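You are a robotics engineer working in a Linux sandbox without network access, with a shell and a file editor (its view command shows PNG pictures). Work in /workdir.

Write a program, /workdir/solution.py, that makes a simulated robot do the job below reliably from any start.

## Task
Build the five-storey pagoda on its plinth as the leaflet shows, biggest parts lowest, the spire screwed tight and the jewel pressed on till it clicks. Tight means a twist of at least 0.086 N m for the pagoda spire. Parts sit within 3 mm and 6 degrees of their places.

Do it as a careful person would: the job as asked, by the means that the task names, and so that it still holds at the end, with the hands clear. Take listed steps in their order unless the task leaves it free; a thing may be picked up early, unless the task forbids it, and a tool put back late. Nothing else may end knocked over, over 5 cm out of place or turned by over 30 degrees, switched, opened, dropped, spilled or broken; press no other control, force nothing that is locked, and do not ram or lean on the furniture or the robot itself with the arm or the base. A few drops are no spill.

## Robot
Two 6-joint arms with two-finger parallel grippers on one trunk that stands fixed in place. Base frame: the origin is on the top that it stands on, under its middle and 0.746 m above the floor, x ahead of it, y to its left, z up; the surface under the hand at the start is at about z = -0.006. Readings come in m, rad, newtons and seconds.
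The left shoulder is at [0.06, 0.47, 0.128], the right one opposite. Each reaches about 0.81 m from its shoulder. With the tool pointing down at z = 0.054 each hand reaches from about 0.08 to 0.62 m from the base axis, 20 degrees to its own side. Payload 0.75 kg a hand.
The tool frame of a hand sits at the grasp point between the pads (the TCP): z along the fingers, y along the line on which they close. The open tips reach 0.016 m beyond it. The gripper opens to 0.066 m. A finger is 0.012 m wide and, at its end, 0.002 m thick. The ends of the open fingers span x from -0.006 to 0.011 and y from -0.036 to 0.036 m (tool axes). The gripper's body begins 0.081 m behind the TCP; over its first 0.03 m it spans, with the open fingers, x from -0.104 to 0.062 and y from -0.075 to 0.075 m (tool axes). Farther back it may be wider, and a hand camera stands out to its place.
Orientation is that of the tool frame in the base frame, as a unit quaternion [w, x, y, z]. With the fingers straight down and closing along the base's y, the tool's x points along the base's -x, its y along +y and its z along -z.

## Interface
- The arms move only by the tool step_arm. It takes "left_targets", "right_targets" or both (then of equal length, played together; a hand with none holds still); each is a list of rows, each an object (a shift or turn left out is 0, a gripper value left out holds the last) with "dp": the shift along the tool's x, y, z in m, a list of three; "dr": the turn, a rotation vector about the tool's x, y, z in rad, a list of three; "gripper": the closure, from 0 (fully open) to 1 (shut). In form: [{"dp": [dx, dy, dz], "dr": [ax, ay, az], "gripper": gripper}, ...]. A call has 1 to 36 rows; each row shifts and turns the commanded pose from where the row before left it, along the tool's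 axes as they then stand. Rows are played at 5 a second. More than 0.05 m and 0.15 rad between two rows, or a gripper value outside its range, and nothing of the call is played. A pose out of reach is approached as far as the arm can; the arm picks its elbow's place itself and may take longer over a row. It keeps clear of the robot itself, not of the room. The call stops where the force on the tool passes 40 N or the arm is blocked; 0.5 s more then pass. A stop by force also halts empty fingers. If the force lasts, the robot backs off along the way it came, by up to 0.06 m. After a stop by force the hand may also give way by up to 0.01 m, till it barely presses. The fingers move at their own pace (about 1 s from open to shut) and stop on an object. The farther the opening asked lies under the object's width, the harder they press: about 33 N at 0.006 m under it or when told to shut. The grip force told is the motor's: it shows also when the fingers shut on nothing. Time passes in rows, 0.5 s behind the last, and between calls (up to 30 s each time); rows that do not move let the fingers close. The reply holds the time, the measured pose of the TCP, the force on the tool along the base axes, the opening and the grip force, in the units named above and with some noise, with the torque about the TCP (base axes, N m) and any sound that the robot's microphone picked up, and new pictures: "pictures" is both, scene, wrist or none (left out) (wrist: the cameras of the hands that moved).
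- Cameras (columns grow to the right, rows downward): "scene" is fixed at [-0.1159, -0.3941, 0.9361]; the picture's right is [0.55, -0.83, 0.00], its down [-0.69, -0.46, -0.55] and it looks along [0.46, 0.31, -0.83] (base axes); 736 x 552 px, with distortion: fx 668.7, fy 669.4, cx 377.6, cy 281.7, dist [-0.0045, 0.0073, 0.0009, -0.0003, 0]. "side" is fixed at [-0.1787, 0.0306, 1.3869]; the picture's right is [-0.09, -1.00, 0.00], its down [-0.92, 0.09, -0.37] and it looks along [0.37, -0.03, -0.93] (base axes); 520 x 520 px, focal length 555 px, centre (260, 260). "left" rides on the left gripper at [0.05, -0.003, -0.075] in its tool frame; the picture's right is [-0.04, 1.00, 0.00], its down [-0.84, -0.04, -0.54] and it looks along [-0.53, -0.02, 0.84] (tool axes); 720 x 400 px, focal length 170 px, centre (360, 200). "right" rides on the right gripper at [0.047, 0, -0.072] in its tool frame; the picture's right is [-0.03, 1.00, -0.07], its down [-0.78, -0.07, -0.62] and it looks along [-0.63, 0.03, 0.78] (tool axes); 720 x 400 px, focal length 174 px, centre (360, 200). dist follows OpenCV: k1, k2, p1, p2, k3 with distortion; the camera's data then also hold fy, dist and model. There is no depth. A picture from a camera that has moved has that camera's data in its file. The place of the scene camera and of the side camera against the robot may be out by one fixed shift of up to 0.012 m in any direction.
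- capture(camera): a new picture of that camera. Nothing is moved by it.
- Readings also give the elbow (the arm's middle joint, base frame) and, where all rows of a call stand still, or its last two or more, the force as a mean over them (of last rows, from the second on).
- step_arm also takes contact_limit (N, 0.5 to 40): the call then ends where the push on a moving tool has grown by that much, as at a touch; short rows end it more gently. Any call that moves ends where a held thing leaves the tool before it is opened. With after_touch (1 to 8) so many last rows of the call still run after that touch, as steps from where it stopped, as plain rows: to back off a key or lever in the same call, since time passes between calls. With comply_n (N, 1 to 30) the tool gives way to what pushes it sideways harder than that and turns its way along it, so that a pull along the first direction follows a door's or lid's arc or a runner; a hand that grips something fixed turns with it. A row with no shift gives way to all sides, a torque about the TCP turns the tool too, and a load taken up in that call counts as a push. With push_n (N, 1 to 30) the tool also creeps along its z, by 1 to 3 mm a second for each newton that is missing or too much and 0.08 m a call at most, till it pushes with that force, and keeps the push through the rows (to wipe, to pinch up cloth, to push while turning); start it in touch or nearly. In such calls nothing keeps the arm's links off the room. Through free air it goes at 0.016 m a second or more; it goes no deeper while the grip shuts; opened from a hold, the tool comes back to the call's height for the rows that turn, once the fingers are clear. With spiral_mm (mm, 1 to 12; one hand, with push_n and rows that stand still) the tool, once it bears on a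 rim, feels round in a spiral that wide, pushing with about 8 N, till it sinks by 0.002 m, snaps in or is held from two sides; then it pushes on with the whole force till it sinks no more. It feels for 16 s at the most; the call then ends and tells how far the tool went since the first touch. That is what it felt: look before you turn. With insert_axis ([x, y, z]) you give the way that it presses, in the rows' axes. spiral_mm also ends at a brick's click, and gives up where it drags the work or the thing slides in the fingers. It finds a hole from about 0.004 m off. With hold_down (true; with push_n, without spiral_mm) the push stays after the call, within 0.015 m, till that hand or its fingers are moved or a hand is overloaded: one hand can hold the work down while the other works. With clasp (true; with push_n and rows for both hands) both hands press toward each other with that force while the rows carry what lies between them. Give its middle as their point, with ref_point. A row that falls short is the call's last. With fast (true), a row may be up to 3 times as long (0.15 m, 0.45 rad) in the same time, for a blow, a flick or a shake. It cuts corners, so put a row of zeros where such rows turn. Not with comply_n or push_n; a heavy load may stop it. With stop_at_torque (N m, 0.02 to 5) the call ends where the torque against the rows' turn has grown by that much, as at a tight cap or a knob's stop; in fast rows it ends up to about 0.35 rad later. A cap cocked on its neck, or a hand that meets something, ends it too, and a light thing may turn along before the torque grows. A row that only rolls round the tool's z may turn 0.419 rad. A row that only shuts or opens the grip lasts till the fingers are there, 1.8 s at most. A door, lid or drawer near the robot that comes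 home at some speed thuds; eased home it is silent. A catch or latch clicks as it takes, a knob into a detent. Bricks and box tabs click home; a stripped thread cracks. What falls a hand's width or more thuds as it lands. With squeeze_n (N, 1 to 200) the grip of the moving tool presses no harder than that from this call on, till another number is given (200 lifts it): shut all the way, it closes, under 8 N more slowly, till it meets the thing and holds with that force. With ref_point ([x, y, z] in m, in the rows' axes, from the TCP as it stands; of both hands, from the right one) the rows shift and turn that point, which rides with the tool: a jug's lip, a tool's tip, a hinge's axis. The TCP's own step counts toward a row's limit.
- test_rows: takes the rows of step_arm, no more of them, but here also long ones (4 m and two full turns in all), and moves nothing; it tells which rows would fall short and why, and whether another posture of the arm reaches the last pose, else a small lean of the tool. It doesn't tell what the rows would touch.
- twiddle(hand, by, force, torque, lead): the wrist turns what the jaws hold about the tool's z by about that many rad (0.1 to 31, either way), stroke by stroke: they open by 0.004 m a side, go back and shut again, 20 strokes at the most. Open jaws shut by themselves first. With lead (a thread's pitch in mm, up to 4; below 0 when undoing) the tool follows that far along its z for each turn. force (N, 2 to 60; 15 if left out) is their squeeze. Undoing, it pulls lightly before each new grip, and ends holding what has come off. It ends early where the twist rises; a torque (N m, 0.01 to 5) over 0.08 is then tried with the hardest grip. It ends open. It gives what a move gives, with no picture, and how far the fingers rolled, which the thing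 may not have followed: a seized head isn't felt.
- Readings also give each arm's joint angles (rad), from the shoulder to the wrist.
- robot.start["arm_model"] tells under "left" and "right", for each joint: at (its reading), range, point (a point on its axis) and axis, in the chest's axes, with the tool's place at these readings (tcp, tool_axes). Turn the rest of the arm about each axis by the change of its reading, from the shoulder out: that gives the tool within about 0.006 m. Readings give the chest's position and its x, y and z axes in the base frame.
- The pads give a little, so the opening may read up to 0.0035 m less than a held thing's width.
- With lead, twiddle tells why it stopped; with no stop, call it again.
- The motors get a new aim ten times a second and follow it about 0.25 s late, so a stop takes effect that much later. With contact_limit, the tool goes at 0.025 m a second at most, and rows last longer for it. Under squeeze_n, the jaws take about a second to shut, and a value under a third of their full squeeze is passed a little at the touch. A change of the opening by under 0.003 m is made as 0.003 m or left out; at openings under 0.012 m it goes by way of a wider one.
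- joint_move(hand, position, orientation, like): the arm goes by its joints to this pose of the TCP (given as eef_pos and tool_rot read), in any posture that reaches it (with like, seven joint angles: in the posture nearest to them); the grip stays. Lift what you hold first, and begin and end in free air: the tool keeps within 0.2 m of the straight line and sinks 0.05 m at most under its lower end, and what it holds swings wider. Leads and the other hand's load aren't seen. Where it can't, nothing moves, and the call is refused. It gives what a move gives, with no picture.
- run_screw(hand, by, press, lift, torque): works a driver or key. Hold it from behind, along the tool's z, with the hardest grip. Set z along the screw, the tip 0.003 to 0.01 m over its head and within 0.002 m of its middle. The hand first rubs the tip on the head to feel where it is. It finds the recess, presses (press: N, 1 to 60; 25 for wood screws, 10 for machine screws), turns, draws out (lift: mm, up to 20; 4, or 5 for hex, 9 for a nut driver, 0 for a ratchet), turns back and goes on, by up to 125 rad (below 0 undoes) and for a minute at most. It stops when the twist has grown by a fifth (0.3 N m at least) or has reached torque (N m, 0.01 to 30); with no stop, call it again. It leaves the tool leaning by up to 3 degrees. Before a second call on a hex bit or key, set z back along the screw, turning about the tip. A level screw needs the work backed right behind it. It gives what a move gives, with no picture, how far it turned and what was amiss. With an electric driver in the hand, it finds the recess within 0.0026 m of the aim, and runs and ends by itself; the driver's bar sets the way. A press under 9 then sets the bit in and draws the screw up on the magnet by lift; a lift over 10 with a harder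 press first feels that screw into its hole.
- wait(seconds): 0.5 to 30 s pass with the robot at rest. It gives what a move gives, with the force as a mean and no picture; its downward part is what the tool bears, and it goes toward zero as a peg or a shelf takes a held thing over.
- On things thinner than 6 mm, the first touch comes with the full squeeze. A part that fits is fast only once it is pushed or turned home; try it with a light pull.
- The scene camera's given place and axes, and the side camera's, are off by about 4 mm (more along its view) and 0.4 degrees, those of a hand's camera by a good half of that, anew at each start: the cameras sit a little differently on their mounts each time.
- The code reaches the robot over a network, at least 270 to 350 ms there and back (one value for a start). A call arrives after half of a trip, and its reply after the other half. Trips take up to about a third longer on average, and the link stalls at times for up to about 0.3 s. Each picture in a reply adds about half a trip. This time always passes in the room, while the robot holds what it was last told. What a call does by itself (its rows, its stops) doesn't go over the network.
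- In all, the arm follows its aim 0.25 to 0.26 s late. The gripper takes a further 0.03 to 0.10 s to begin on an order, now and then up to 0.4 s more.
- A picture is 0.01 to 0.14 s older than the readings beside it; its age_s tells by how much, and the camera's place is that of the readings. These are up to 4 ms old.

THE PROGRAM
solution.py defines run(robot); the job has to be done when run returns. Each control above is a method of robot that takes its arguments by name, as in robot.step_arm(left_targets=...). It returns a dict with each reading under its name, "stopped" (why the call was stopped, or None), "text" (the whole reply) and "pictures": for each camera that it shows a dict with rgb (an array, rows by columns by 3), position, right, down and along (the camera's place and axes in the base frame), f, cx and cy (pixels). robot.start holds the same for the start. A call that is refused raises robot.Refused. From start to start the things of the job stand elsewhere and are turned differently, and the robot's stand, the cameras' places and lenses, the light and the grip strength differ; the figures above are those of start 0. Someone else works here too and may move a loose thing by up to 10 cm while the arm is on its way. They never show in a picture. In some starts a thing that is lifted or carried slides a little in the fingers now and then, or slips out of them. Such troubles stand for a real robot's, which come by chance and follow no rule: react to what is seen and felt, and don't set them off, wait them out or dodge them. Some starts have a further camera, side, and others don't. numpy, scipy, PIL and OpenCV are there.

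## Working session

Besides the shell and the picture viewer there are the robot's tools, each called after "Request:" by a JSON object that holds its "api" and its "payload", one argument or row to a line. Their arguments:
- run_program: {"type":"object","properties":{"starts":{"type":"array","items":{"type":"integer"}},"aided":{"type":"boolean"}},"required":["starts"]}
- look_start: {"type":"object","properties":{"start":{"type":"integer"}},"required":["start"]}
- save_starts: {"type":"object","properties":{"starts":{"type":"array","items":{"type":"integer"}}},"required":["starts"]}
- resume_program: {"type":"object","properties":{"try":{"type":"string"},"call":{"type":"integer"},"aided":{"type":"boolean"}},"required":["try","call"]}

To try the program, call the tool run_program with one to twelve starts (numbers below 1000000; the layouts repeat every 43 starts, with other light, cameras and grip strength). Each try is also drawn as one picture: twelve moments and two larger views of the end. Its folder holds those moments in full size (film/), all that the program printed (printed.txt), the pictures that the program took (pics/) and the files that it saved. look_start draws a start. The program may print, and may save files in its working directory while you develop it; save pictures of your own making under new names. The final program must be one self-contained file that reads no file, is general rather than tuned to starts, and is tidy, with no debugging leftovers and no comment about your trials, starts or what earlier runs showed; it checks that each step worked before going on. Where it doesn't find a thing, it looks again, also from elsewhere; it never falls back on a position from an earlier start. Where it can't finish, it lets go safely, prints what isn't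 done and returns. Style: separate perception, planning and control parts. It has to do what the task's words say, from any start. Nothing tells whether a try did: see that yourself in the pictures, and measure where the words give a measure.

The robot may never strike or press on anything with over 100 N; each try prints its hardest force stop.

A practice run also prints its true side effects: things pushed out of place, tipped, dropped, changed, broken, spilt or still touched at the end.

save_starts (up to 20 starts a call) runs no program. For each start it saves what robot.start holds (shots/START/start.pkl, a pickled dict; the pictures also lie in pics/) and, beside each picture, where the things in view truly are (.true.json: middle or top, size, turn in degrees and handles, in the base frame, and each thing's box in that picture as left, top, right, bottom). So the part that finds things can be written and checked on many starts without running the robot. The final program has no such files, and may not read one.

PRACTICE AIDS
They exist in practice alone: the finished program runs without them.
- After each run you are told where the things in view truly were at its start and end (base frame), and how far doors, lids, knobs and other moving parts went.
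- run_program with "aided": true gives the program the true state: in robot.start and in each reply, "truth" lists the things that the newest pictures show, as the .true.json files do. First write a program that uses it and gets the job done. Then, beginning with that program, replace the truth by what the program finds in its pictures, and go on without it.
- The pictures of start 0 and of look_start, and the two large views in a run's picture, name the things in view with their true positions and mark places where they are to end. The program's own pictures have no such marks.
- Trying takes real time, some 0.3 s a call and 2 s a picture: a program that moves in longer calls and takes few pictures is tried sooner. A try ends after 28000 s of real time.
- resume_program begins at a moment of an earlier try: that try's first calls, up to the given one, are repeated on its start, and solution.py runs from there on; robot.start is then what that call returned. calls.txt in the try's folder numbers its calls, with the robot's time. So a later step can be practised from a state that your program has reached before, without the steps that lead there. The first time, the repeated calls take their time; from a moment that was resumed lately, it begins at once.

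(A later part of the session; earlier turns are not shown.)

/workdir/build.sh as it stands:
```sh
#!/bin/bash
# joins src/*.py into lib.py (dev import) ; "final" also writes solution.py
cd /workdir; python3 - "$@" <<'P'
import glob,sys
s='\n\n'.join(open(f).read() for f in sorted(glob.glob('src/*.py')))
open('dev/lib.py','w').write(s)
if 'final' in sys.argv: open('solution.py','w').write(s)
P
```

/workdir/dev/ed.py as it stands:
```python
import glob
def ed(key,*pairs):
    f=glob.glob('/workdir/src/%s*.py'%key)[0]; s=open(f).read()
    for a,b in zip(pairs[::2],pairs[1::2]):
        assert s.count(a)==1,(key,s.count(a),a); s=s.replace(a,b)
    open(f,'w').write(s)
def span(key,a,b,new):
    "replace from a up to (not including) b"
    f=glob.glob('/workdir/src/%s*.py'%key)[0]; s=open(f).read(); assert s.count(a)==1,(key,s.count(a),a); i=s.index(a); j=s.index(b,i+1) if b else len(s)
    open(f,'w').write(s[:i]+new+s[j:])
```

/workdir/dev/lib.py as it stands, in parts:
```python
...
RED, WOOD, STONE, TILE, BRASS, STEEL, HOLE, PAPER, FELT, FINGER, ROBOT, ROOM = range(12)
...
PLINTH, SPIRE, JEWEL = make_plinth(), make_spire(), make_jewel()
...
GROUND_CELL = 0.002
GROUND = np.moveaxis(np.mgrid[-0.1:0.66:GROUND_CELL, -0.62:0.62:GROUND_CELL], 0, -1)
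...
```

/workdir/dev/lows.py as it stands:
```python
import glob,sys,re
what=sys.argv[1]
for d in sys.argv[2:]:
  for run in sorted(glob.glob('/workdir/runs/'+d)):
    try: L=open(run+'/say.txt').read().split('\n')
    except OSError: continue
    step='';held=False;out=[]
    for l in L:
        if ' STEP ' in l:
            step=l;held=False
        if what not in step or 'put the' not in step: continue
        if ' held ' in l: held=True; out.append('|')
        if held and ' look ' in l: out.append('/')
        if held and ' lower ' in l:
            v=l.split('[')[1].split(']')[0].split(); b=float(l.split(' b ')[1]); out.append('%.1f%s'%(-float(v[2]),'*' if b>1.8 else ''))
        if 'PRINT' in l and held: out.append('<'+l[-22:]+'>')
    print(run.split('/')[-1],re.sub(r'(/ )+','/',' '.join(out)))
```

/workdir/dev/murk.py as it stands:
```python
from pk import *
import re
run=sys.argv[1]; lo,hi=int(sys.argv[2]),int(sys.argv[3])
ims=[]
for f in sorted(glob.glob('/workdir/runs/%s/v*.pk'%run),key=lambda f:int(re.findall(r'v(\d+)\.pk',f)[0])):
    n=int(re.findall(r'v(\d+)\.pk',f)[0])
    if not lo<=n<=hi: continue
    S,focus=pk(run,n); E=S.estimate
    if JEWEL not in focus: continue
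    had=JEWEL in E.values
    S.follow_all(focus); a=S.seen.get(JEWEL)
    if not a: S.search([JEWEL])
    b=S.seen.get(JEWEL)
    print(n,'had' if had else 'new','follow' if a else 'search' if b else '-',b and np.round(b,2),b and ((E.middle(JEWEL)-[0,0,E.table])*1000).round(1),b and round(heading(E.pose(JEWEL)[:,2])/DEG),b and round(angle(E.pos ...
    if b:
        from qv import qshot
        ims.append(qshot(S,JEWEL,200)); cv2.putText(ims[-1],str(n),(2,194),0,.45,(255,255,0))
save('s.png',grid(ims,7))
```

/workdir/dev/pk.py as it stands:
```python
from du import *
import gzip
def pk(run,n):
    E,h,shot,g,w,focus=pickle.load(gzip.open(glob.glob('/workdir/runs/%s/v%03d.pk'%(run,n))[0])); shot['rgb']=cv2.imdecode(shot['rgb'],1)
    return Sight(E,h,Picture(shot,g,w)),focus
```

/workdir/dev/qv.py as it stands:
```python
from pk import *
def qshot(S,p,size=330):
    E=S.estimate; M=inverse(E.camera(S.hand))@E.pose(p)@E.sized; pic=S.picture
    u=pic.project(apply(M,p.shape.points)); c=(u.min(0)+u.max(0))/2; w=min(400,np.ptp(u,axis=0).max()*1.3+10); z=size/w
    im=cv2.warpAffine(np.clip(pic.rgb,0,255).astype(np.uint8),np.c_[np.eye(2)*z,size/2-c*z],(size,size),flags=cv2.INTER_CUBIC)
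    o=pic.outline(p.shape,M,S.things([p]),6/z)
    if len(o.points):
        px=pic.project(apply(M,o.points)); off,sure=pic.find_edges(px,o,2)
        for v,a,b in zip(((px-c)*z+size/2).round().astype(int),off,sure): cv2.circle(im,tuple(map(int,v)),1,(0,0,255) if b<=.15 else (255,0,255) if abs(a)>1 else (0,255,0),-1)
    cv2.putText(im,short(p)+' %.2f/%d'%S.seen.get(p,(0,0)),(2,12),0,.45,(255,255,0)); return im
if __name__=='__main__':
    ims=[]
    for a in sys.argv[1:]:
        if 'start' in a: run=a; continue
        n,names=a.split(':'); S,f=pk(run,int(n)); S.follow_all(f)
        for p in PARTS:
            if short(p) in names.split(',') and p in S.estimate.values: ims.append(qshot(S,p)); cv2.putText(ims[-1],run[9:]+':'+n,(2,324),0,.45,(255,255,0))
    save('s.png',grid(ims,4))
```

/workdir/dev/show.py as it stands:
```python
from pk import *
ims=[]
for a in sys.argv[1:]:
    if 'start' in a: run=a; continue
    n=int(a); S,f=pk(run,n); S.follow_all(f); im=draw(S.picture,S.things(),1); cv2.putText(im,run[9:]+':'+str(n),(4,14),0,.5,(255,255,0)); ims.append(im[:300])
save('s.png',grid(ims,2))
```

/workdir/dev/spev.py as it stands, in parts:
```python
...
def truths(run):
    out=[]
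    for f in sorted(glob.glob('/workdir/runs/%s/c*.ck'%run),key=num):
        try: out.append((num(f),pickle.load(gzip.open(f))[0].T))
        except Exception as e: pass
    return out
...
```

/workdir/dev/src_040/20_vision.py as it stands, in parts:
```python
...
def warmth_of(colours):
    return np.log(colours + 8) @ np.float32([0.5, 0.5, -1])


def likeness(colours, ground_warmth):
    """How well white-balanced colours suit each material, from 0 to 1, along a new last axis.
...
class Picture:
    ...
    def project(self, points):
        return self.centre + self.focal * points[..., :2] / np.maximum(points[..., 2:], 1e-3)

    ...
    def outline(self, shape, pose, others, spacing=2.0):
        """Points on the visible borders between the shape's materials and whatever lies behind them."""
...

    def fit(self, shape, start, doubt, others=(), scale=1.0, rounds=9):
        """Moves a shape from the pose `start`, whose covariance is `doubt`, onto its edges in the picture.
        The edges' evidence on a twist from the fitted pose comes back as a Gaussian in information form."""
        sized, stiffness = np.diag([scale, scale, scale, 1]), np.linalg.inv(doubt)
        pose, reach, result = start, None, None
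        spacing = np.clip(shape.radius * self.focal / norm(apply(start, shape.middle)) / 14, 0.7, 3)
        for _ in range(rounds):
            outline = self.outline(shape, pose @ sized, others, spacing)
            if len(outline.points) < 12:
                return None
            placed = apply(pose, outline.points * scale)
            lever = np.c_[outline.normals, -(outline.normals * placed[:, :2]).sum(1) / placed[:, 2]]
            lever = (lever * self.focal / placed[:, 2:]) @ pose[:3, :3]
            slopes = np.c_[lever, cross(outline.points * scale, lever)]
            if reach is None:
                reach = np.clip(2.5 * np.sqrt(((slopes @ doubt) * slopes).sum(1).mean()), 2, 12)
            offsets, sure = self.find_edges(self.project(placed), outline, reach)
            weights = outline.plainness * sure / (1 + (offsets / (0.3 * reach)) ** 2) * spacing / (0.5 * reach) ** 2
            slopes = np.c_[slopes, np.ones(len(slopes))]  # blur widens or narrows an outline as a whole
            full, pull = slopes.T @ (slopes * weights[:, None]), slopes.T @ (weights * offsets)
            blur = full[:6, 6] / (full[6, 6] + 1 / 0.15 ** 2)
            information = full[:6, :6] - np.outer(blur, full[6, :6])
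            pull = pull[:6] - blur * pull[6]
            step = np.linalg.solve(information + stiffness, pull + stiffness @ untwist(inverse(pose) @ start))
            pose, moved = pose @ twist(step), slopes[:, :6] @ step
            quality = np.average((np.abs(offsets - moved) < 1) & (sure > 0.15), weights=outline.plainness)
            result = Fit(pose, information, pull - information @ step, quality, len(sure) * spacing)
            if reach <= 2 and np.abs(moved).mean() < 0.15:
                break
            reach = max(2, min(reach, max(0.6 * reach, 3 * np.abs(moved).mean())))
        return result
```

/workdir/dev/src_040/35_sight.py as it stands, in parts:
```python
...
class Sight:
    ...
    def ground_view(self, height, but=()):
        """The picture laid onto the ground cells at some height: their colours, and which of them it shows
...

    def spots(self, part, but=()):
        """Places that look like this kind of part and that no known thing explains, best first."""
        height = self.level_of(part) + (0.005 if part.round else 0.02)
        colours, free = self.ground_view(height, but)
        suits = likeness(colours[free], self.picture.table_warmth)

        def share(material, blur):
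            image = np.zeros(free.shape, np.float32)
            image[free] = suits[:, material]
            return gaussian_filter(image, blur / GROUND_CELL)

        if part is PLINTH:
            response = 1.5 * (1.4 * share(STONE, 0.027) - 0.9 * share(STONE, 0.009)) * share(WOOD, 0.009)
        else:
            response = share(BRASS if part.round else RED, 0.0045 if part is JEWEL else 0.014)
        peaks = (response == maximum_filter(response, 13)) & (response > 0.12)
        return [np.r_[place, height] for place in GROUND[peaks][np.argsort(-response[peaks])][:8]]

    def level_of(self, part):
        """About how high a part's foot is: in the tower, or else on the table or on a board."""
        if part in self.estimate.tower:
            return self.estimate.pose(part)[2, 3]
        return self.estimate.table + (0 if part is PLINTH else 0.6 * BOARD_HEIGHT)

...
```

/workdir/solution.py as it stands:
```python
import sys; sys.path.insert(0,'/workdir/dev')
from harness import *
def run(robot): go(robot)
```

```bash
cd /workdir/dev && python3 - <<'E'
from ed import *
span('35','    def spots(self, part, but=()):','    def level_of','''    def spots(self, part, but=()):
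        """Places that look like this kind of part and that no known thing explains, best first."""
        height = self.level_of(part) + (0.005 if part.round else 0.02)
        size, least = (0.0045, 0.18) if part is JEWEL else (0.014, 0.12)
        colours, free = self.ground_view(height, but)

        def blurred(values, blur):
            image = np.zeros(free.shape, np.float32)
            image[free] = values
            return gaussian_filter(image, blur / GROUND_CELL)

        warmths = np.maximum(warmth_of(colours[free]), self.picture.table_warmth)
        suits = likeness(colours[free], blurred(warmths, 3 * size)[free] / blurred(1, 3 * size)[free]).T
        if part is PLINTH:
            stone_ring = 1.4 * blurred(suits[STONE], 0.027) - 0.9 * blurred(suits[STONE], 0.009)
            response = 1.5 * stone_ring * blurred(suits[WOOD], 0.009)
        else:
            response = blurred(suits[BRASS if part.round else RED], size)
        peaks = (response == maximum_filter(response, 13)) & (response > least)
        return [np.r_[place, height] for place in GROUND[peaks][np.argsort(-response[peaks])][:8]]

''')
ed('20','''    def fit(self, shape, start, doubt, others=(), scale=1.0, rounds=9):''','''    def murk(self, pixels, outline):
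        """How far each outline point is black on black, as where brass mirrors the robot that stands behind it."""
        sides = self.colours(pixels[:, None] + np.array([[-1], [1.5]]) * outline.normals[:, None])
        return (outline.inside == BRASS) * likeness(sides, 0)[..., ROBOT].min(1)

    def fit(self, shape, start, doubt, others=(), scale=1.0, rounds=9):''',
'''            quality = np.average((np.abs(offsets - moved) < 1) & (sure > 0.15), weights=outline.plainness)
''','''            quality = np.average((np.abs(offsets - moved) < 1) & (sure > 0.15), weights=plainness)
''','''            weights = outline.plainness * sure /''','''            plainness = outline.plainness * (1 - 0.8 * self.murk(self.project(placed), outline))
            weights = plainness * sure /''')
E
cd .. && ./build.sh && cd dev && time python3 murk.py 046_start349 550 1060 | grep -v "new -"
```

```text
555 new search [0.86 0.01] [ 115.  -363.3   12.1] -43 87
558 had - None None None None
560 had follow [0.87 0.03] [ 109.8 -359.7    9.9] -39 88
602 had follow [0.87 1.49] [ 108.  -357.5    6.4] -34 92
604 had follow [0.85 0.22] [ 108.  -357.2    6.4] -35 93
621 new search [0.88 0.01] [ 104.8 -355.    11.1] 167 94
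623 had search [0.81 0.  ] [ 103.3 -359.3    5.8] -30 93
646 had follow [ 0.66 20.92] [ 103.9 -358.2    6.2] -34 91
656 new search [0.87 0.02] [ 103.1 -359.7    9.9] -34 94
660 new search [0.84 0.01] [ 103.2 -360.     9.3] -37 94
830 new search [0.86 0.08] [ 107.8 -358.1   12.5] -42 83
832 had follow [0.66 7.98] [ 101.6 -356.8    6.1] 128 88
834 had search [0.84 0.  ] [ 103.6 -359.7   10.4] -37 91
859 had follow [0.69 3.  ] [ 103.5 -355.7    9.7] 139 109
868 new search [0.82 0.01] [ 103.7 -359.3    9.4] -36 86
872 new search [0.77 0.  ] [ 103.2 -359.2    9.7] -37 87
874 new search [0.88 0.01] [ 104.9 -361.     7.3] -33 93
876 had - None None None None
878 had - None None None None
896 had follow [0.8  2.49] [ 104.  -358.8    6.6] -31 93
906 new search [0.82 0.  ] [ 103.5 -359.3   10. ] -38 90
910 new search [0.81 0.  ] [ 103.3 -359.4    9. ] -37 88
912 new search [0.84 0.01] [ 104.1 -360.1    6.2] -32 91
914 had - None None None None
916 had - None None None None
936 had follow [0.78 2.62] [ 103.9 -359.     6.7] -32 92
946 new search [0.87 0.04] [ 106.  -355.8   12.2] 151 102
948 had search [0.86 0.01] [ 103.2 -360.     9.5] -35 92
950 had search [0.84 0.  ] [ 103.5 -360.    10.5] -38 92
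975 had search [0.84 0.01] [ 104.3 -357.2   12.4] -33 94
985 new search [0.88 0.  ] [ 103.1 -360.     9.2] -35 90
989 new search [0.79 0.  ] [ 103.2 -359.2    6.4] -30 90
993 new search [0.9  0.01] [ 103.2 -360.3   12.2] -38 92
995 had search [0.9 0. ] [  94.4 -353.8   11.2] 138 81
1025 had follow [0.79 1.26] [ 103.2 -358.7    6.3] -36 91
1034 new search [0.82 0.  ] [ 103.2 -359.2   10.5] -34 91
1038 new search [0.83 0.  ] [ 103.2 -359.4   10.2] -37 90
1040 had follow [0.74 0.34] [ 102.9 -359.6    3.8] -6 82
1057 had follow [0.66 2.2 ] [ 103.1 -359.7    7.1] -5 88
real	0m30.165s
user	0m29.442s
sys	0m0.250s
```

View /workdir/view/s.png

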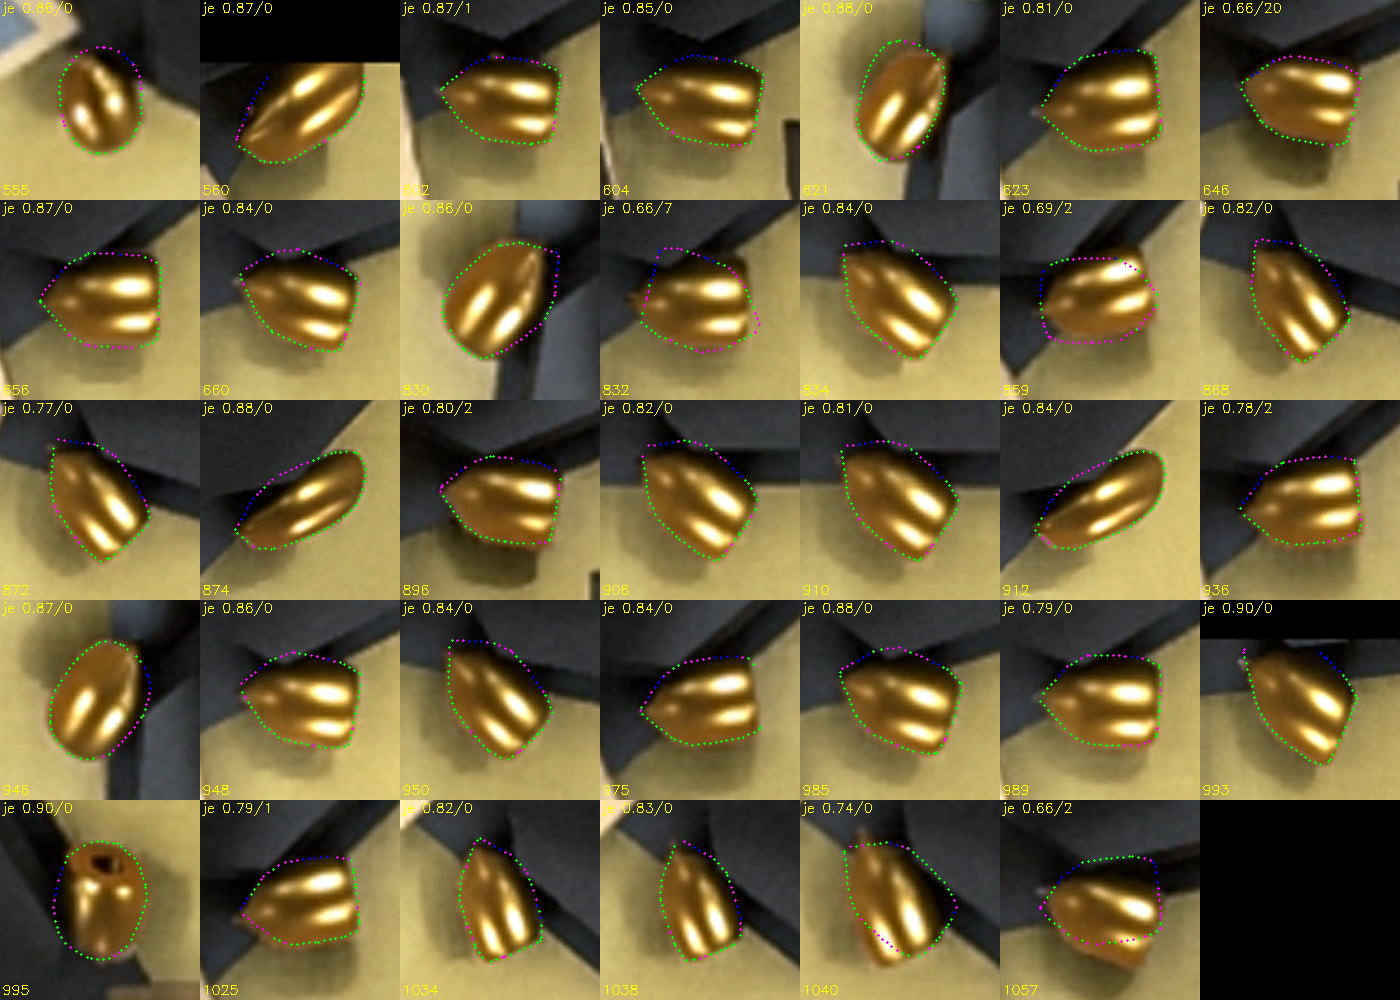

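```bash
cd /workdir && sed -n '406,415p' runs/046_start349/say.txt | cut -c1-150; grep -E "^(60[3-9]|610) " runs/046_start349/trace.txt | cut -c1-220; for s in 391 388 329 370; do echo == $s; grep -n "PRINT\|STEP.* [1-9] t" runs/046_start$s/say.txt | cut -c1-130; done
```

```text
599 pick (np.float64(12.6), 'right', -105, 24, array([ 0.11, -0.24,  0.01]))
602 look r je:7/2 | je[0.9 2.7 3.8] 93/90
602 search | not
603 settle [-0.6 -1.4 -0.2 -5.9  5.8 -9.3] b 0.6
604 look r je:7/0 | je[0.9 2.8 3.8] 94/90
604 search | not
605 settle [ 0.1 -0.5 -0.3 -1.4 -0.9  1.7] b -1.4
608 lower [-0.4 -0.   0.7  8.  -6.6  0.8] b -1.4
610 PRINT Trying to put the jewel on: the jewel slipped out of the fingers.
610 STEP free the hands t 1534.0
603 [0.1+1.6] 1524.2 step r 8 {} [0.1041, -0.3417, 0.0406] [0.0, 0.4, 2.9] [-0.1, 0.0, 0.06] 0.0238 0.1 {}
604 [0.0+1.0] 1525.2 step r 1 {'pictures': 'wrist'} [0.1041, -0.3416, 0.0406] [-0.5, -0.5, 1.9] [-0.1, 0.0, 0.01] 0.0238 0.0 {}
605 [0.1+1.4] 1527.6 step r 7 {} [0.1022, -0.3459, 0.0307] [-0.1, 0.5, 1.0] [-0.12, 0.04, 0.03] 0.0238 0.0 {}
606 [0.0+0.7] 1528.9 step r 2 {} [0.102, -0.3475, 0.0272] [0.6, 0.0, 1.3] [-0.09, 0.03, 0.04] 0.0238 0.1 {}
607 [0.0+0.7] 1530.1 step r 2 {} [0.1029, -0.346, 0.0234] [-0.5, -0.2, 1.8] [-0.13, 0.02, -0.02] 0.0238 0.1 {}
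608 [0.0+0.7] 1531.3 step r 2 {} [0.1029, -0.3461, 0.0206] [-0.5, -0.7, 1.0] [-0.14, 0.02, 0.01] 0.0238 0.1 {}
609 [0.0+1.0] 1532.5 step r 1 {} [0.1035, -0.3446, 0.0216] [-0.6, -0.7, 16.7] [-0.16, -0.01, 0.01] 0.0151 31.5 {}
610 [0.0+1.4] 1534.0 step r 17 {} [0.1045, -0.3414, 0.0306] [-0.4, 2.4, -2.2] [0.1, -0.03, -0.06] 0.0 24.2 {'stopped': 'stopped in row 5 (right hand): the held thing left the tool; the commanded pose is now the measured 
== 391
54:51 PRINT Trying to put the biggest storey on: the biggest storey slipped out of the fingers.
56:53 STEP put the biggest storey on 1 t 181.7
79:88 STEP put the biggest storey on 2 t 266.4
157:233 PRINT Trying to put the big roof on: the big roof slipped out of the fingers.
159:235 STEP put the big roof on 1 t 574.5
257:404 PRINT Trying to put the smallest storey on: the smallest storey is not where it was.
259:406 STEP put the smallest storey on 1 t 943.0
316:472 PRINT Trying to put the smallest storey on: the smallest storey was not found.
318:474 STEP put the smallest storey on 2 t 1185.1
355:527 PRINT Trying to put the smallest roof on: the smallest roof slipped out of the fingers.
357:529 STEP put the smallest roof on 1 t 1323.5
519:766 PRINT Trying to put the jewel on: the jewel slipped out of the fingers.
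521:768 STEP put the jewel on 1 t 1899.8
567:852 PRINT The pagoda is built.
== 388
98:143 PRINT Trying to put the big roof on: the big roof is not where it was.
100:145 STEP put the big roof on 1 t 386.8
194:309 PRINT Trying to put the small roof on: the small roof slipped out of the fingers.
196:311 STEP put the small roof on 1 t 744.4
302:513 PRINT Trying to put the spire on: the spire didn't go on.
305:523 STEP put the spire on 1 t 1161.2
320:543 PRINT Trying to put the spire on: the spire slipped out of the fingers.
322:545 STEP put the spire on 2 t 1218.5
423:718 PRINT The pagoda is built.
== 329
54:45 PRINT Trying to put the biggest storey on: the biggest storey is not where it was.
56:47 STEP put the biggest storey on 1 t 186.9
360:586 PRINT Trying to put the jewel on: the tower is not where it was.
363:596 STEP put the jewel on 1 t 1495.4
401:665 PRINT The pagoda is built.
== 370
107:142 PRINT Trying to put the big roof on: the big roof slipped out of the fingers.
109:144 STEP put the big roof on 1 t 422.6
464:739 STEP press the jewel till it clicks 1 t 1828.3
479:766 PRINT The pagoda is built.
```

```bash
cd /workdir/dev && python3 lows.py jewel '046*' | cut -c1-200; python3 lows.py spire '046*' | cut -c1-200
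```

```text
046_start315 | /7.4* /2.3 1.9* /
046_start329 | /<r is not where it was.> | /2.3 2.3* /
046_start349 
046_start350 | /2.4 1.5 /
046_start352 | -0.2* | /7.3* /7.2* /1.3 1.3 /
046_start353 | /7.6* /7.7* /7.7* /1.9 1.9 /
046_start370 | /1.9 1.9 /
046_start379 | /8.8* /8.7 /2.8 2.8* /
046_start384 | /2.4 0.9 /
046_start388 | /0.8 0.8 /
046_start391 | <ed out of the fingers.> | /7.8* /7.7* /1.9 1.9 /
046_start399 | /8.5* /8.2* /8.1* /2.0 2.0 /
046_start315 | /6.7 3.0 /
046_start329 | /6.7 2.3 /
046_start349 | /6.8 2.4 /
046_start350 | /7.1 3.9* /
046_start352 | /6.3 3.2* /
046_start353 | /5.5 3.1 /
046_start370 | /11.9* /12.0* /11.9* /6.8 3.1 /
046_start379 | /6.8 5.1* /
046_start384 | /6.6 2.7 /
046_start388 | /10.2* /10.2* /10.0* /9.9* /9.9* /9.8* /9.9* /9.7* <he spire didn't go on.> | /11.4* /5.7 2.5 /
046_start391 | /5.9 2.6 /
046_start399 | /7.3 3.1* /
```

```bash
cd /workdir && awk '$1>=420 && $1<=560' runs/046_start388/say.txt | grep -v "search | not$" | cut -c1-150 | head -90
```

```text
420 look r sp:8/2 | sp[ 2.7  1.7 -1.6] 94/94
421 settle [ 0.2 -0.6 -0.4 -3.  -1.   1. ] b 0.6
422 look r sp:9/4 | sp[ 2.4  1.7 -0.9] 94/94
423 settle [-0.3 -0.2  0.3 -1.5  1.2 -0.2] b 0.3
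426 lower [ -0.3  -0.2   1.    2.9 -11.6  -3.8] b -1.4
429 look r sp:9/3 | sp[2.2 1.1 0.1] 94/94
429 held [ 1.1 -0.1 -1.7  6.1 -9.4  0.2] gap 0.0
432 look r sp:8/1 ro4:7/5 | sp[-0.8  1.4 -1.7] 0/1 ro4[-0.6 -1.7  0. ] 0/0
436 settle [-0.7 -0.5  0.7  4.5 -3.5  3.6] b -2.6
437 look r sp:8/0 | sp[-1.6  0.8 -1.9] 0/1
438 settle [-0.3  0.  -0.   8.1 -4.4  3.5] b -2.5
443 lower [  0.4  -1.2 -10.2 -22.2  11.5  -2.6] b 2.9
445 settle [-0.   0.1 -0.1  4.   1.1  4.6] b -0.8
446 look r sp:9/0 | sp[-1.5  1.3 -2. ] 0/1
448 settle [-0.   0.1  0.1  3.4 -4.1  5.4] b -2.2
454 lower [  0.1  -0.5 -10.2 -18.4   2.9   3.3] b 4.5
456 settle [-0.  -0.3 -1.  -2.5 -1.6 -0.9] b -1.4
457 look r sp:8/0 | sp[-1.5  0.5 -1.3] 0/0
460 settle [ 0.1 -0.1  0.5 -7.  -2.1  0.9] b -1.9
464 lower [ -0.7  -0.4 -10.  -17.5  -8.3   7.4] b 2.6
466 settle [-0.3  0.1 -1.3  1.3 -0.7 -0.3] b -1.1
467 look r sp:8/0 | sp[-1.2  0.2 -1.9] 0/1
470 settle [ -0.2  -0.1  -0.7   6.4 -10.7  -1.5] b -2.6
475 lower [ 0.1 -0.  -9.9 -8.3 -2.8  0.4] b 3.5
477 settle [-0.9 -0.2 -0.7 -2.   3.6  1.3] b -0.7
478 look r sp:8/0 | sp[-1.7  0.4 -1.4] 0/1
479 settle [ 0.1 -0.4  0.7  4.8 -2.3 -0.3] b -1.4
482 lower [ 0.5 -0.3 -9.9 -2.9  5.3 -1.2] b 2.1
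484 settle [ 0.4  0.7  0.7  4.2 -1.3 -0.8] b -0.4
485 look r sp:9/0 | sp[-1.   0.8 -1.9] 0/1
486 settle [ 0.1 -0.  -1.2  5.  -6.7 -2.3] b -1.8
491 lower [-0.  -0.7 -9.8 -9.3 -0.2 -0.3] b 3.2
493 settle [-0.5  0.1 -0.2  4.2 -2.7  6. ] b -1.6
494 look r sp:9/0 | sp[-1.7  0.5 -1.9] 1/1
499 settle [ -0.1   0.3   1.7  14.2 -15.1   3.3] b -2.9
503 lower [ -0.4  -0.6  -9.9 -10.7   3.3   7.6] b 3.6
506 settle [ 0.2 -0.1  1.6  1.  -1.4 -4.7] b -1.6
507 look r sp:9/0 | sp[-1.7  0.4 -1.8] 0/1
509 settle [ 0.1 -0.4  0.3  6.1 -9.1 -3.2] b -3.3
513 lower [-0.2 -0.4 -9.7 -5.5  0.1 -2. ] b 2.3
513 PRINT Trying to put the spire on: the spire didn't go on.
513 STEP free the hands t 1135.9
521 lower [  0.1   0.2   2.2   8.8 -17.3   1.7] b 6.7
523 STEP put the spire on 1 t 1161.2
526 look r ro4:9/1 ro3:10/0 ro2:9/0 ro0:8/0 | ro4[-0.6 -1.3 -0. ] 0/0
528 look r ro4:9/2 ro3:9/0 ro0:10/0 | ro4[-1.1 -1.3 -0.1] 0/0
530 look r pl:10/2 |  UNSEEN
530 search sp[ 2.8  0.6 -2.2] 92/94 | not
532 look r pl:9/1 sp:9/1 | sp[ 2.3  0.2 -2.3] 93/94
532 search sp[ 2.3  0.2 -2.3] 93/94 | not
532 pick (np.float64(4.0), 'right', 90, 28, False)
535 look r sp:8/2 | sp[ 2.4  0.2 -2.6] 92/94
536 settle [ 0.2  0.2  1.2 -0.6 -5.5 -6.3] b 1.2
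537 look r sp:8/8 | sp[ 2.7  0.3 -3. ] 91/94
538 settle [-0.3 -0.  -0.7 -0.3 -4.3  6.8] b -0.0
541 lower [-0.1 -0.3  1.1  4.3 -9.9  7.4] b -1.8
543 PRINT Trying to put the spire on: the spire slipped out of the fingers.
543 STEP free the hands t 1214.3
545 STEP put the spire on 2 t 1218.5
548 look r ro4:10/1 ro3:10/0 ro0:10/0 | ro4[-1.1 -1.3 -0.2] 0/0
550 look r ro4:9/1 ro3:9/0 ro0:9/0 | ro4[-1.2 -1.2 -0.2] 0/0
553 look r  |  UNSEEN
553 search sp[ 1.8 -0.3 -1.1] 93/94 | not
555 look r sp:7/1 | sp[ 2.5  0.3 -2.8] 93/94
555 search sp[ 2.5  0.3 -2.8] 93/94 | not
555 pick (np.float64(4.1), 'right', 90, 28, False)
558 look r sp:8/5 | sp[ 2.9  0.1 -3.1] 92/94
559 settle [-0.1 -0.5 -0.9  0.8 -2.7 -4.9] b 0.1
560 look r sp:8/4 | sp[ 3.   0.2 -3.1] 92/94
```

```bash
cd /workdir && awk '$1>=560 && $1<=590' runs/046_start388/say.txt | grep -v "search | not$" | cut -c1-150 | head -30; cd dev; python3 show.py 046_start388 432 437 046_start391 401 404
```

```text
560 look r sp:8/4 | sp[ 3.   0.2 -3.1] 92/94
561 settle [ 0.1 -0.7 -0.2  0.2 -5.9 -1.8] b 0.6
563 lower [ 0.7  0.3 -0.5 -3.3 -3.7 -0.9] b -0.4
566 look r sp:8/17 | sp[ 1.5  0.2 -1.3] 94/94
566 held [-0.6 -0.2 -1.6  7.5 37.9 -0.4] gap 0.0
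569 look r sp:7/7 st4:7/1 | sp[-0.1  2.9 -1. ] 0/1 ro4[-1.2 -1.1 -0.1] 0/0 UNSEEN
572 settle [-0.3 -0.8 -0.3  2.1  0.7 -1.4] b -1.9
573 look r ro4:7/8 sp:9/2 | sp[-2.2  1.7 -0.5] 0/1
574 settle [-0.1  0.2  0.1  5.7 -5.  -0.3] b -2.0
577 lower [ -0.7   0.1 -11.4 -14.4   3.5   8.5] b 2.2
580 settle [ 0.4 -0.1 -1.6 -0.5  3.2  1.9] b -1.9
581 look r ro4:7/8 sp:9/1 | sp[-2.3  2.  -0.8] 0/1
585 settle [-0.2 -0.1  0.6 -2.8 -1.6 -2.1] b -1.9Traceback (most recent call last):
  File "/workdir/dev/show.py", line 5, in <module>
    n=int(a); S,f=pk(run,n); S.follow_all(f); im=draw(S.picture,S.things(),1); cv2.putText(im,run[9:]+':'+str(n),(4,14),0,.5,(255,255,0)); ims.append(im[:300])
                  ~~^^^^^^^
  File "/workdir/dev/pk.py", line 4, in pk
    E,h,shot,g,w,focus=pickle.load(gzip.open(glob.glob('/workdir/runs/%s/v%03d.pk'%(run,n))[0])); shot['rgb']=cv2.imdecode(shot['rgb'],1)
                                             ~~~~~~~~~~~~~~~~~~~~~~~~~~~~~~~~~~~~~~~~~~~~~~^^^
IndexError: list index out of range
```

```bash
cd /workdir && awk '$1>=396 && $1<=500' runs/046_start391/say.txt | grep -v "search | not$" | cut -c1-150 | head -90
```

```text
396 lower [-0.1  0.4 -0.4  5.2  4.9 -0. ] b 1.5
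399 look l ro3:8/0 ro2:9/0 ro4:8/0 | ro3[-3.5 -4.9  0.9] 1/0
399 STEP put the smallest storey on 0 t 922.4
400 permits True
400 pick (np.float64(0.9), 'right', 0, 28, False)
404 look r ro4:9/0 | st4[ 51.6 -31.7  18.3] 0/90 UNSEEN
404 search st4[-2.4 -2.8  1.9] 92/90 ro4[-3.4 -4.4  1.5] 0/0 | not
404 PRINT Trying to put the smallest storey on: the smallest storey is not where it was.
404 STEP free the hands t 938.0
406 STEP put the smallest storey on 1 t 943.0
409 look r ro3:9/2 ro2:10/0 ro1:10/0 | ro3[-2.9 -4.4  0.7] 0/0
411 look r ro3:9/3 ro2:10/0 ro0:9/0 | ro3[-2.5 -4.5  0.8] 0/0
413 look r  |  UNSEEN
413 search | not st4
415 look r ro1:9/1 ro2:9/2 pl:9/0 |
415 search | not st4 ro4
417 look r ro0:7/0 pl:10/0 st0:7/0 |  UNSEEN
417 search | not st4
419 look r ro2:9/1 pl:9/1 ro3:7/0 ro4:9/1 |
419 search ro4[-3.4 -4.3  1.5] 0/0 | not st4
421 look r  |
421 search | not st4 ro4
423 look r ro2:7/1 ro0:9/0 pl:10/0 |
423 search | not st4 ro4
425 look r  |
425 search | not st4 ro4
427 look r ro2:6/1 pl:9/0 ro4:9/1 |
427 search ro4[-3.4 -4.3  1.5] 0/0 | not st4
429 look r ro1:9/0 ro0:7/0 pl:9/5 |
429 search | not st4 ro4
431 look r ro4:8/1 |
431 search ro4[-3.4 -4.3  1.5] 0/0 | not st4
433 look r  |
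433 search | not st4 ro4
435 look r ro4:8/0 |
435 search ro4[-3.4 -4.3  1.5] 0/0 | not st4
437 look r ro0:9/0 pl:9/2 ro4:9/0 |
437 search ro4[-3.4 -4.3  1.5] 0/0 | not st4
440 look l ro0:6/1 pl:9/21 |
440 search | not st4 ro4
442 look l ro0:6/2 ro1:7/2 |
442 search | not st4 ro4
445 look r ro2:8/10 ro1:8/2 ro3:6/1 ro0:7/0 pl:8/29 |
445 search | not st4 ro4
448 look l ro2:9/12 ro1:6/0 ro0:9/1 pl:10/0 |
448 search | not st4 ro4
451 look r ro4:8/0 |
451 search ro4[-3.4 -4.4  1.4] 0/0 | not st4
454 look l  |
454 search | not st4 ro4
456 look l ro2:6/0 |
456 search | not st4 ro4
458 look l  |
458 search | not st4 ro4
460 look l  |
460 search | not st4 ro4
462 look l  |
462 search | not st4 ro4
464 look l  |
464 search | not st4 ro4
467 look l  |
467 search | not st4 ro4
470 look l  |
470 search | not st4 ro4
472 look l  |
472 search | not st4 ro4
472 PRINT Trying to put the smallest storey on: the smallest storey was not found.
472 STEP free the hands t 1180.7
474 STEP put the smallest storey on 2 t 1185.1
476 look l ro3:9/6 ro2:10/0 ro1:10/0 | ro3[-2.2 -4.3  0.6] 0/0
478 look l ro3:10/4 ro4:9/0 | ro3[-2.3 -4.3  0.6] 0/0
481 look r pl:10/0 ro4:9/0 |
481 search ro4[-3.4 -4.4  1.5] 0/0 | not st4
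483 look r pl:9/15 ro4:9/0 sp:7/0 |
483 search ro4[-3.4 -4.4  1.5] 0/0 | not st4
485 look r pl:9/11 ro4:8/1 st3:7/0 |  UNSEEN
485 search st4[-3.1 -2.8  1. ] 91/90 | not
487 look r ro1:8/1 st4:8/0 ro4:7/0 | st4[-3.2 -2.7  0.8] 90/90
487 search st4[-3.2 -2.7  0.8] 90/90 | not
489 permits True
489 pick (np.float64(3.7), 'right', 60, 28, False)
492 look r pl:8/28 st4:9/21 | st4[-3.7 -2.   0.1] 90/90
492 search st4[-3.7 -2.   0.1] 90/90 | not ro4
493 settle [ 0.1 -0.6 -0.9  0.2  2.7 -1.2] b -0.3
494 look r st4:8/3 | st4[-3.9 -1.9  0.4] 90/90
496 settle [-0.6 -0.1 -0.1  1.7  0.1 11.9] b -0.4
499 look r st4:7/3 pl:8/13 | st4[-4.9 -1.3  1.1] 90/90
499 held [ 0.3 -0.3 -0.4 -2.6 -2.   7.8] gap -1.2
```

```bash
cd /workdir/dev; python3 show.py 046_start388 432 437 046_start391 404 413 415 417; grep -n "st4" ../runs/046_start391/say.txt | awk -F'[: ]' '$2<400' | cut -c1-200 | tail -8
```

```text
185:280 search st2[-3.6 -4.   0.8] 0/0 st3[-2.8 -3.4  1.2] 0/0 ro4[-3.3 -4.3  1.1] 0/0 | not st4 ro2 ro3
188:283 search st2[-3.7 -4.   0.8] 1/0 st3[-2.7 -3.4  1.2] 0/0 ro4[-3.3 -4.3  1.2] 0/0 | not st4 ro2 ro3
202:309 search ro2[-0.5 -3.8  1.6] 0/0 | not st3 st4 ro3 ro4
205:311 search ro2[-0.4 -3.8  1.6] 0/0 | not st3 st4 ro3 ro4
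219:342 search st3[-2.8 -3.4  1.2] 0/0 ro4[-3.4 -4.4  1.1] 0/0 | not st4 ro3
222:344 search st3[-2.7 -3.4  1.2] 0/0 ro4[-3.4 -4.4  1.2] 0/0 | not st4 ro3
238:371 search ro3[ 2.1 -2.7  2.2] 0/0 | not st4 ro4
241:373 search ro3[ 2.  -2.7  2.2] 0/0 | not st4 ro4
```

View /workdir/view/s.png

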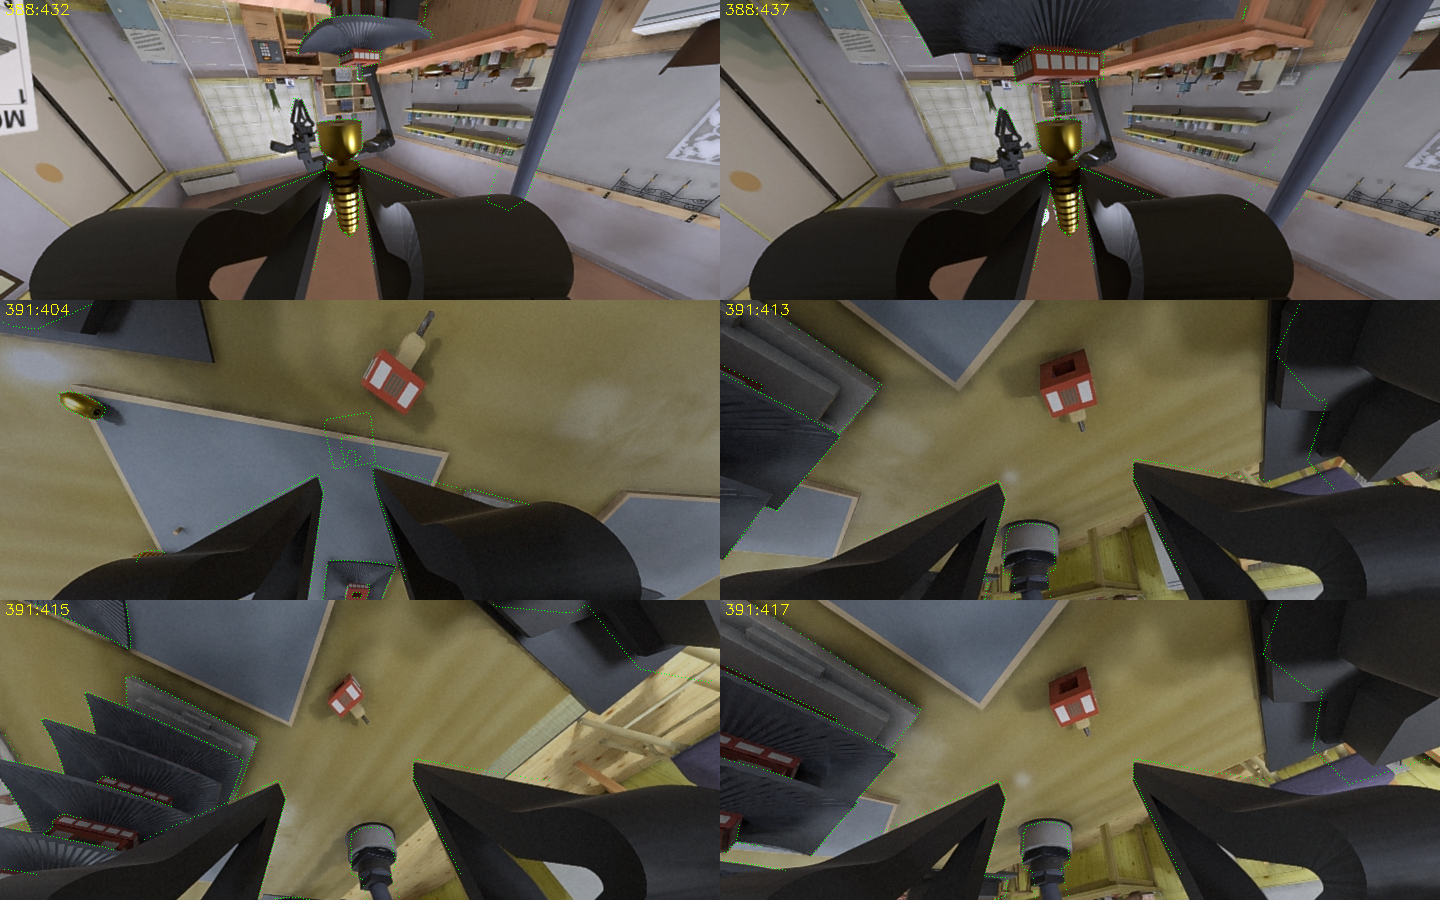

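```bash
cd /workdir/dev; python3 - <<'E'
from spev import *
for n,T in truths('046_start391'):
    if n<420: print(n,*[(k[:9],T[k]['centre'],T[k]['tilt']) for k in ('smallest pagoda storey','biggest pagoda storey','big pagoda roof')])
E
cat dbg.py; awk '$1>=36 && $1<=110' ../runs/046_start391/say.txt | grep -v "search | not$" | cut -c1-170 | head -50
```

```text
0 ('smallest ', [0.205, -0.266, 0.03], 0) ('biggest p', [0.184, -0.357, 0.031], 11) ('big pagod', [0.418, 0.092, 0.014], 0)
36 ('smallest ', [0.205, -0.266, 0.03], 0) ('biggest p', [0.184, -0.357, 0.031], 11) ('big pagod', [0.418, 0.092, 0.014], 0)
51 ('smallest ', [0.149, -0.237, 0.013], 94) ('biggest p', [0.159, -0.335, 0.025], 92) ('big pagod', [0.418, 0.092, 0.014], 0)
53 ('smallest ', [0.15, -0.237, 0.013], 90) ('biggest p', [0.158, -0.334, 0.025], 90) ('big pagod', [0.418, 0.092, 0.014], 0)
88 ('smallest ', [0.15, -0.237, 0.013], 90) ('biggest p', [0.14, -0.078, 0.025], 90) ('big pagod', [0.418, 0.092, 0.014], 0)
152 ('smallest ', [0.15, -0.237, 0.013], 90) ('biggest p', [0.315, -0.093, 0.046], 0) ('big pagod', [0.418, 0.092, 0.014], 0)
190 ('smallest ', [0.15, -0.237, 0.013], 90) ('biggest p', [0.315, -0.092, 0.046], 0) ('big pagod', [0.418, 0.092, 0.014], 0)
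219 ('smallest ', [0.15, -0.237, 0.013], 90) ('biggest p', [0.315, -0.092, 0.046], 0) ('big pagod', [0.418, 0.092, 0.014], 0)
233 ('smallest ', [0.15, -0.237, 0.013], 90) ('biggest p', [0.315, -0.092, 0.046], 0) ('big pagod', [0.194, 0.031, 0.015], 8)
235 ('smallest ', [0.15, -0.237, 0.013], 90) ('biggest p', [0.315, -0.092, 0.046], 0) ('big pagod', [0.194, 0.031, 0.015], 8)
277 ('smallest ', [0.15, -0.237, 0.013], 90) ('biggest p', [0.315, -0.092, 0.046], 0) ('big pagod', [0.315, -0.093, 0.096], 0)
306 ('smallest ', [0.15, -0.237, 0.013], 90) ('biggest p', [0.315, -0.092, 0.046], 0) ('big pagod', [0.315, -0.093, 0.096], 0)
339 ('smallest ', [0.15, -0.237, 0.013], 90) ('biggest p', [0.315, -0.092, 0.046], 0) ('big pagod', [0.315, -0.093, 0.096], 0)
364 ('smallest ', [0.15, -0.237, 0.013], 90) ('biggest p', [0.315, -0.092, 0.046], 0) ('big pagod', [0.315, -0.092, 0.096], 0)
399 ('smallest ', [0.15, -0.237, 0.013], 90) ('biggest p', [0.315, -0.092, 0.046], 0) ('big pagod', [0.315, -0.093, 0.096], 0)
404 ('smallest ', [0.15, -0.237, 0.013], 90) ('biggest p', [0.315, -0.092, 0.046], 0) ('big pagod', [0.315, -0.093, 0.096], 0)
406 ('smallest ', [0.15, -0.237, 0.013], 90) ('biggest p', [0.315, -0.092, 0.046], 0) ('big pagod', [0.315, -0.093, 0.096], 0)
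from pk import *
run,n=sys.argv[1],int(sys.argv[2]); names=sys.argv[3].split(',')
S,f=pk(run,n); S.follow_all(f); E=S.estimate; parts=[p for p in PARTS if short(p) in names]
print(E.camera(S.hand)[:3,3],E.table,S.picture.table_warmth)
of=S.picture.fit; ims=[]
def fit(shape,start,doubt,others=(),scale=1,rounds=9):
    r=of(shape,start,doubt,others,scale,rounds); p=[p for p in PARTS if p.shape is shape][0]
    if r:
        W=E.camera(S.hand)@r.pose; print('   ',short(p),'q %.2f n %d'%(r.quality,r.count),W[:3,3]*1000,'tilt %.0f head %.0f'%(angle(W[:3,2],Z)/DEG,heading(W[:3,2])/DEG))
        im=shot(S,p,150,r.pose); cv2.putText(im,'%.2f'%r.quality,(2,146),0,.45,(0,255,255)); ims.append(im)
    return r
S.picture.fit=fit
for sp in S.spots(parts[0],parts)[:int(sys.argv[4]) if len(sys.argv)>4 else 9]:
    print(sp*1000); r=S.recognise(sp,parts,parts); print('  ->',r and short(r[1]))
if ims: save('s.png',grid(ims[:40],8))
36 look r ro4:8/2 st1:8/0 |
36 search st1[-3.5 -5.4  0.5] 1/0 ro4[-2.5 -4.9  1.5] 1/0 | not st0 st2 st3 st4 ro0 ro1 ro2 ro3
36 scale 1.022 {'left': array([0.66, 0.65, 0.72]), 'right': array([0.79, 0.77, 0.77])} {'left': np.float64(0.4682154655456543), 'right': np.float64(0.45126914978027344)} 
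36 leaflet [ 0.6  -0.09  0.  ] -96.0 {'name': 'pagoda leaflet', 'centre': [0.601, -0.097, 0.13], 'size': [0.42, 0.193, 0.265], 'yaw': -95.0, 'tilt': 0, 'foot_top_z': [-0.
36 STEP put the biggest storey on 0 t 143.6
38 permits True
38 pick (np.float64(1.7), 'right', 0, 41, False)
42 look r st0:9/3 pl:8/5 st4:7/1 st2:9/1 st3:9/0 st1:8/2 | st0[-3.9 -2.1  1.4] 11/11
42 search st0[-3.9 -2.1  1.4] 11/11 st1[-3.9 -5.   0.8] 1/0 st2[-3.5 -3.9  1.2] 1/0 st3[-1.8 -3.3  1.3] 1/0 st4[-2.9 -2.4  1.7] 0/0 | not ro0 ro1 ro2 ro3 ro4
44 settle [-0.8  0.1  0.1  0.6  5.7 -0.4] b -1.3
45 look r st0:8/0 pl:8/6 st4:7/1 st2:10/1 st3:8/1 st1:8/1 | st0[-4.  -2.2  1.3] 11/11
45 search st0[-4.  -2.2  1.3] 11/11 st1[-4.  -4.8  0.8] 1/0 st2[-3.6 -3.8  1. ] 1/0 st3[-2.  -3.2  1.3] 1/0 st4[-3.1 -2.3  1.6] 0/0 | not ro0 ro1 ro2 ro3 ro4
47 settle [ 0.2  0.4  0.6 -0.2 -1.  -3.6] b -2.1
50 look r st0:8/14 pl:8/5 st2:9/1 st3:8/0 st1:8/0 | st0[-4.8 -2.   1.4] 10/10
50 held [-0.9 -0.7 -1.6 -1.9 -1.3 -4.4] gap -0.9
51 PRINT Trying to put the biggest storey on: the biggest storey slipped out of the fingers.
51 STEP free the hands t 177.6
53 STEP put the biggest storey on 1 t 181.7
56 look r pl:9/5 ro1:7/4 ro2:9/1 | pl[-0.3 -4.   2.5] 0/0
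58 look r pl:9/3 ro4:9/2 ro2:10/0 ro1:8/0 ro3:9/2 | pl[-0.6 -4.1  2.3] 0/0
60 look r pl:9/2 st3:8/2 |  UNSEEN
60 search st0[-3.6 -1.5  0.7] 90/90 | not
62 look r pl:6/5 ro4:7/0 st3:7/0 st2:7/0 | st0[-3.6 -1.5  0.7] 90/90 UNSEEN
62 search | not st0
64 look r pl:9/2 ro4:9/1 ro2:9/1 st3:8/2 st2:8/2 | st0[-3.7 -1.5  0.6] 90/90 UNSEEN
64 search | not st0
65 permits True
67 permits True
68 permits True
69 permits True
69 pick (np.float64(2.9), 'right', -90, 66, array([ 0.16, -0.06,  0.03]))
72 look r st0:9/7 pl:8/1 ro4:8/0 st3:8/0 st2:8/1 je:9/0 | st0[-3.6 -2.1  0.2] 90/90
72 search st0[-3.6 -2.1  0.2] 90/90 st2[-3.4 -3.9  0.4] 1/0 st3[-2.2 -3.3  1. ] 0/0 ro4[-2.9 -4.3  0.7] 0/0 | not st1 st4 ro0 ro1 ro2 ro3
73 settle [-0.6 -0.2 -0.4  0.6  0.7  0.9] b -0.8
74 look r st0:9/2 pl:8/1 ro4:7/0 st3:8/0 st2:6/0 je:9/1 | st0[-3.6 -2.2  0.1] 90/90
74 search st0[-3.6 -2.2  0.1] 90/90 st2[-3.4 -3.9  0.5] 0/0 st3[-2.2 -3.3  1. ] 0/0 ro4[-2.9 -4.3  0.8] 0/0 | not st1 st4 ro0 ro1 ro2 ro3
76 settle [-0.1  0.   0.5  6.1 -0.  -4. ] b -0.6
79 look r st0:9/10 pl:6/0 ro4:8/0 st3:8/0 st2:8/0 je:8/0 | st0[-3.3 -1.8  0.1] 91/90
79 held [ 0.7 -0.7 -0.7 -3.4 -1.9  0.3] gap 29.6
86 lower [-0.2 -1.1  2.8  5.6 -0.7  0.4] b 5.2
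88 STEP put the biggest storey on 2 t 266.4
90 look r pl:9/2 ro4:9/2 ro2:10/0 ro1:8/0 ro3:8/0 | pl[-0.7 -4.   2.1] 0/0
92 look r pl:8/9 ro1:9/0 ro4:9/1 st3:9/1 sp:9/1 | pl[-0.6 -4.1  2. ] 0/0
94 look r pl:8/1 ro2:8/2 ro1:9/0 |  UNSEEN
94 search st0[-0.1 -2.   0.6] 90/90 | not
96 look r pl:7/10 st0:8/7 ro2:8/3 ro4:9/0 st3:9/2 st2:8/0 | st0[-0.5 -2.4  0.1] 90/90
96 search st0[-0.5 -2.4  0.1] 90/90 | not
96 pick (np.float64(4.2), 'right', 60, 41, False)
100 look r st0:9/18 | st0[-1.  -2.3 -0.2] 90/90
100 search st0[-1.  -2.3 -0.2] 90/90 | not st1 st2 st3 st4 ro0 ro1 ro2 ro3 ro4
```

```bash
cd /workdir/dev; python3 dbg.py 046_start391 413 st4; cp ../view/s.png ../view/s2.png; python3 qv.py 046_start388 432:ro4,st4,sp 437:ro4,st4,sp 573:ro4,sp
```

```text
[ 0.22 -0.29  0.15] 4.12586780377406e-05 0.45126914978027344
[ 168.  -248.    24.6]
    st4 q 0.33 n 336 [ 159.65 -248.67   34.58] tilt 121 head -24
    st4 q 0.33 n 336 [ 159.64 -248.18   33.27] tilt 120 head -24
  -> None
```

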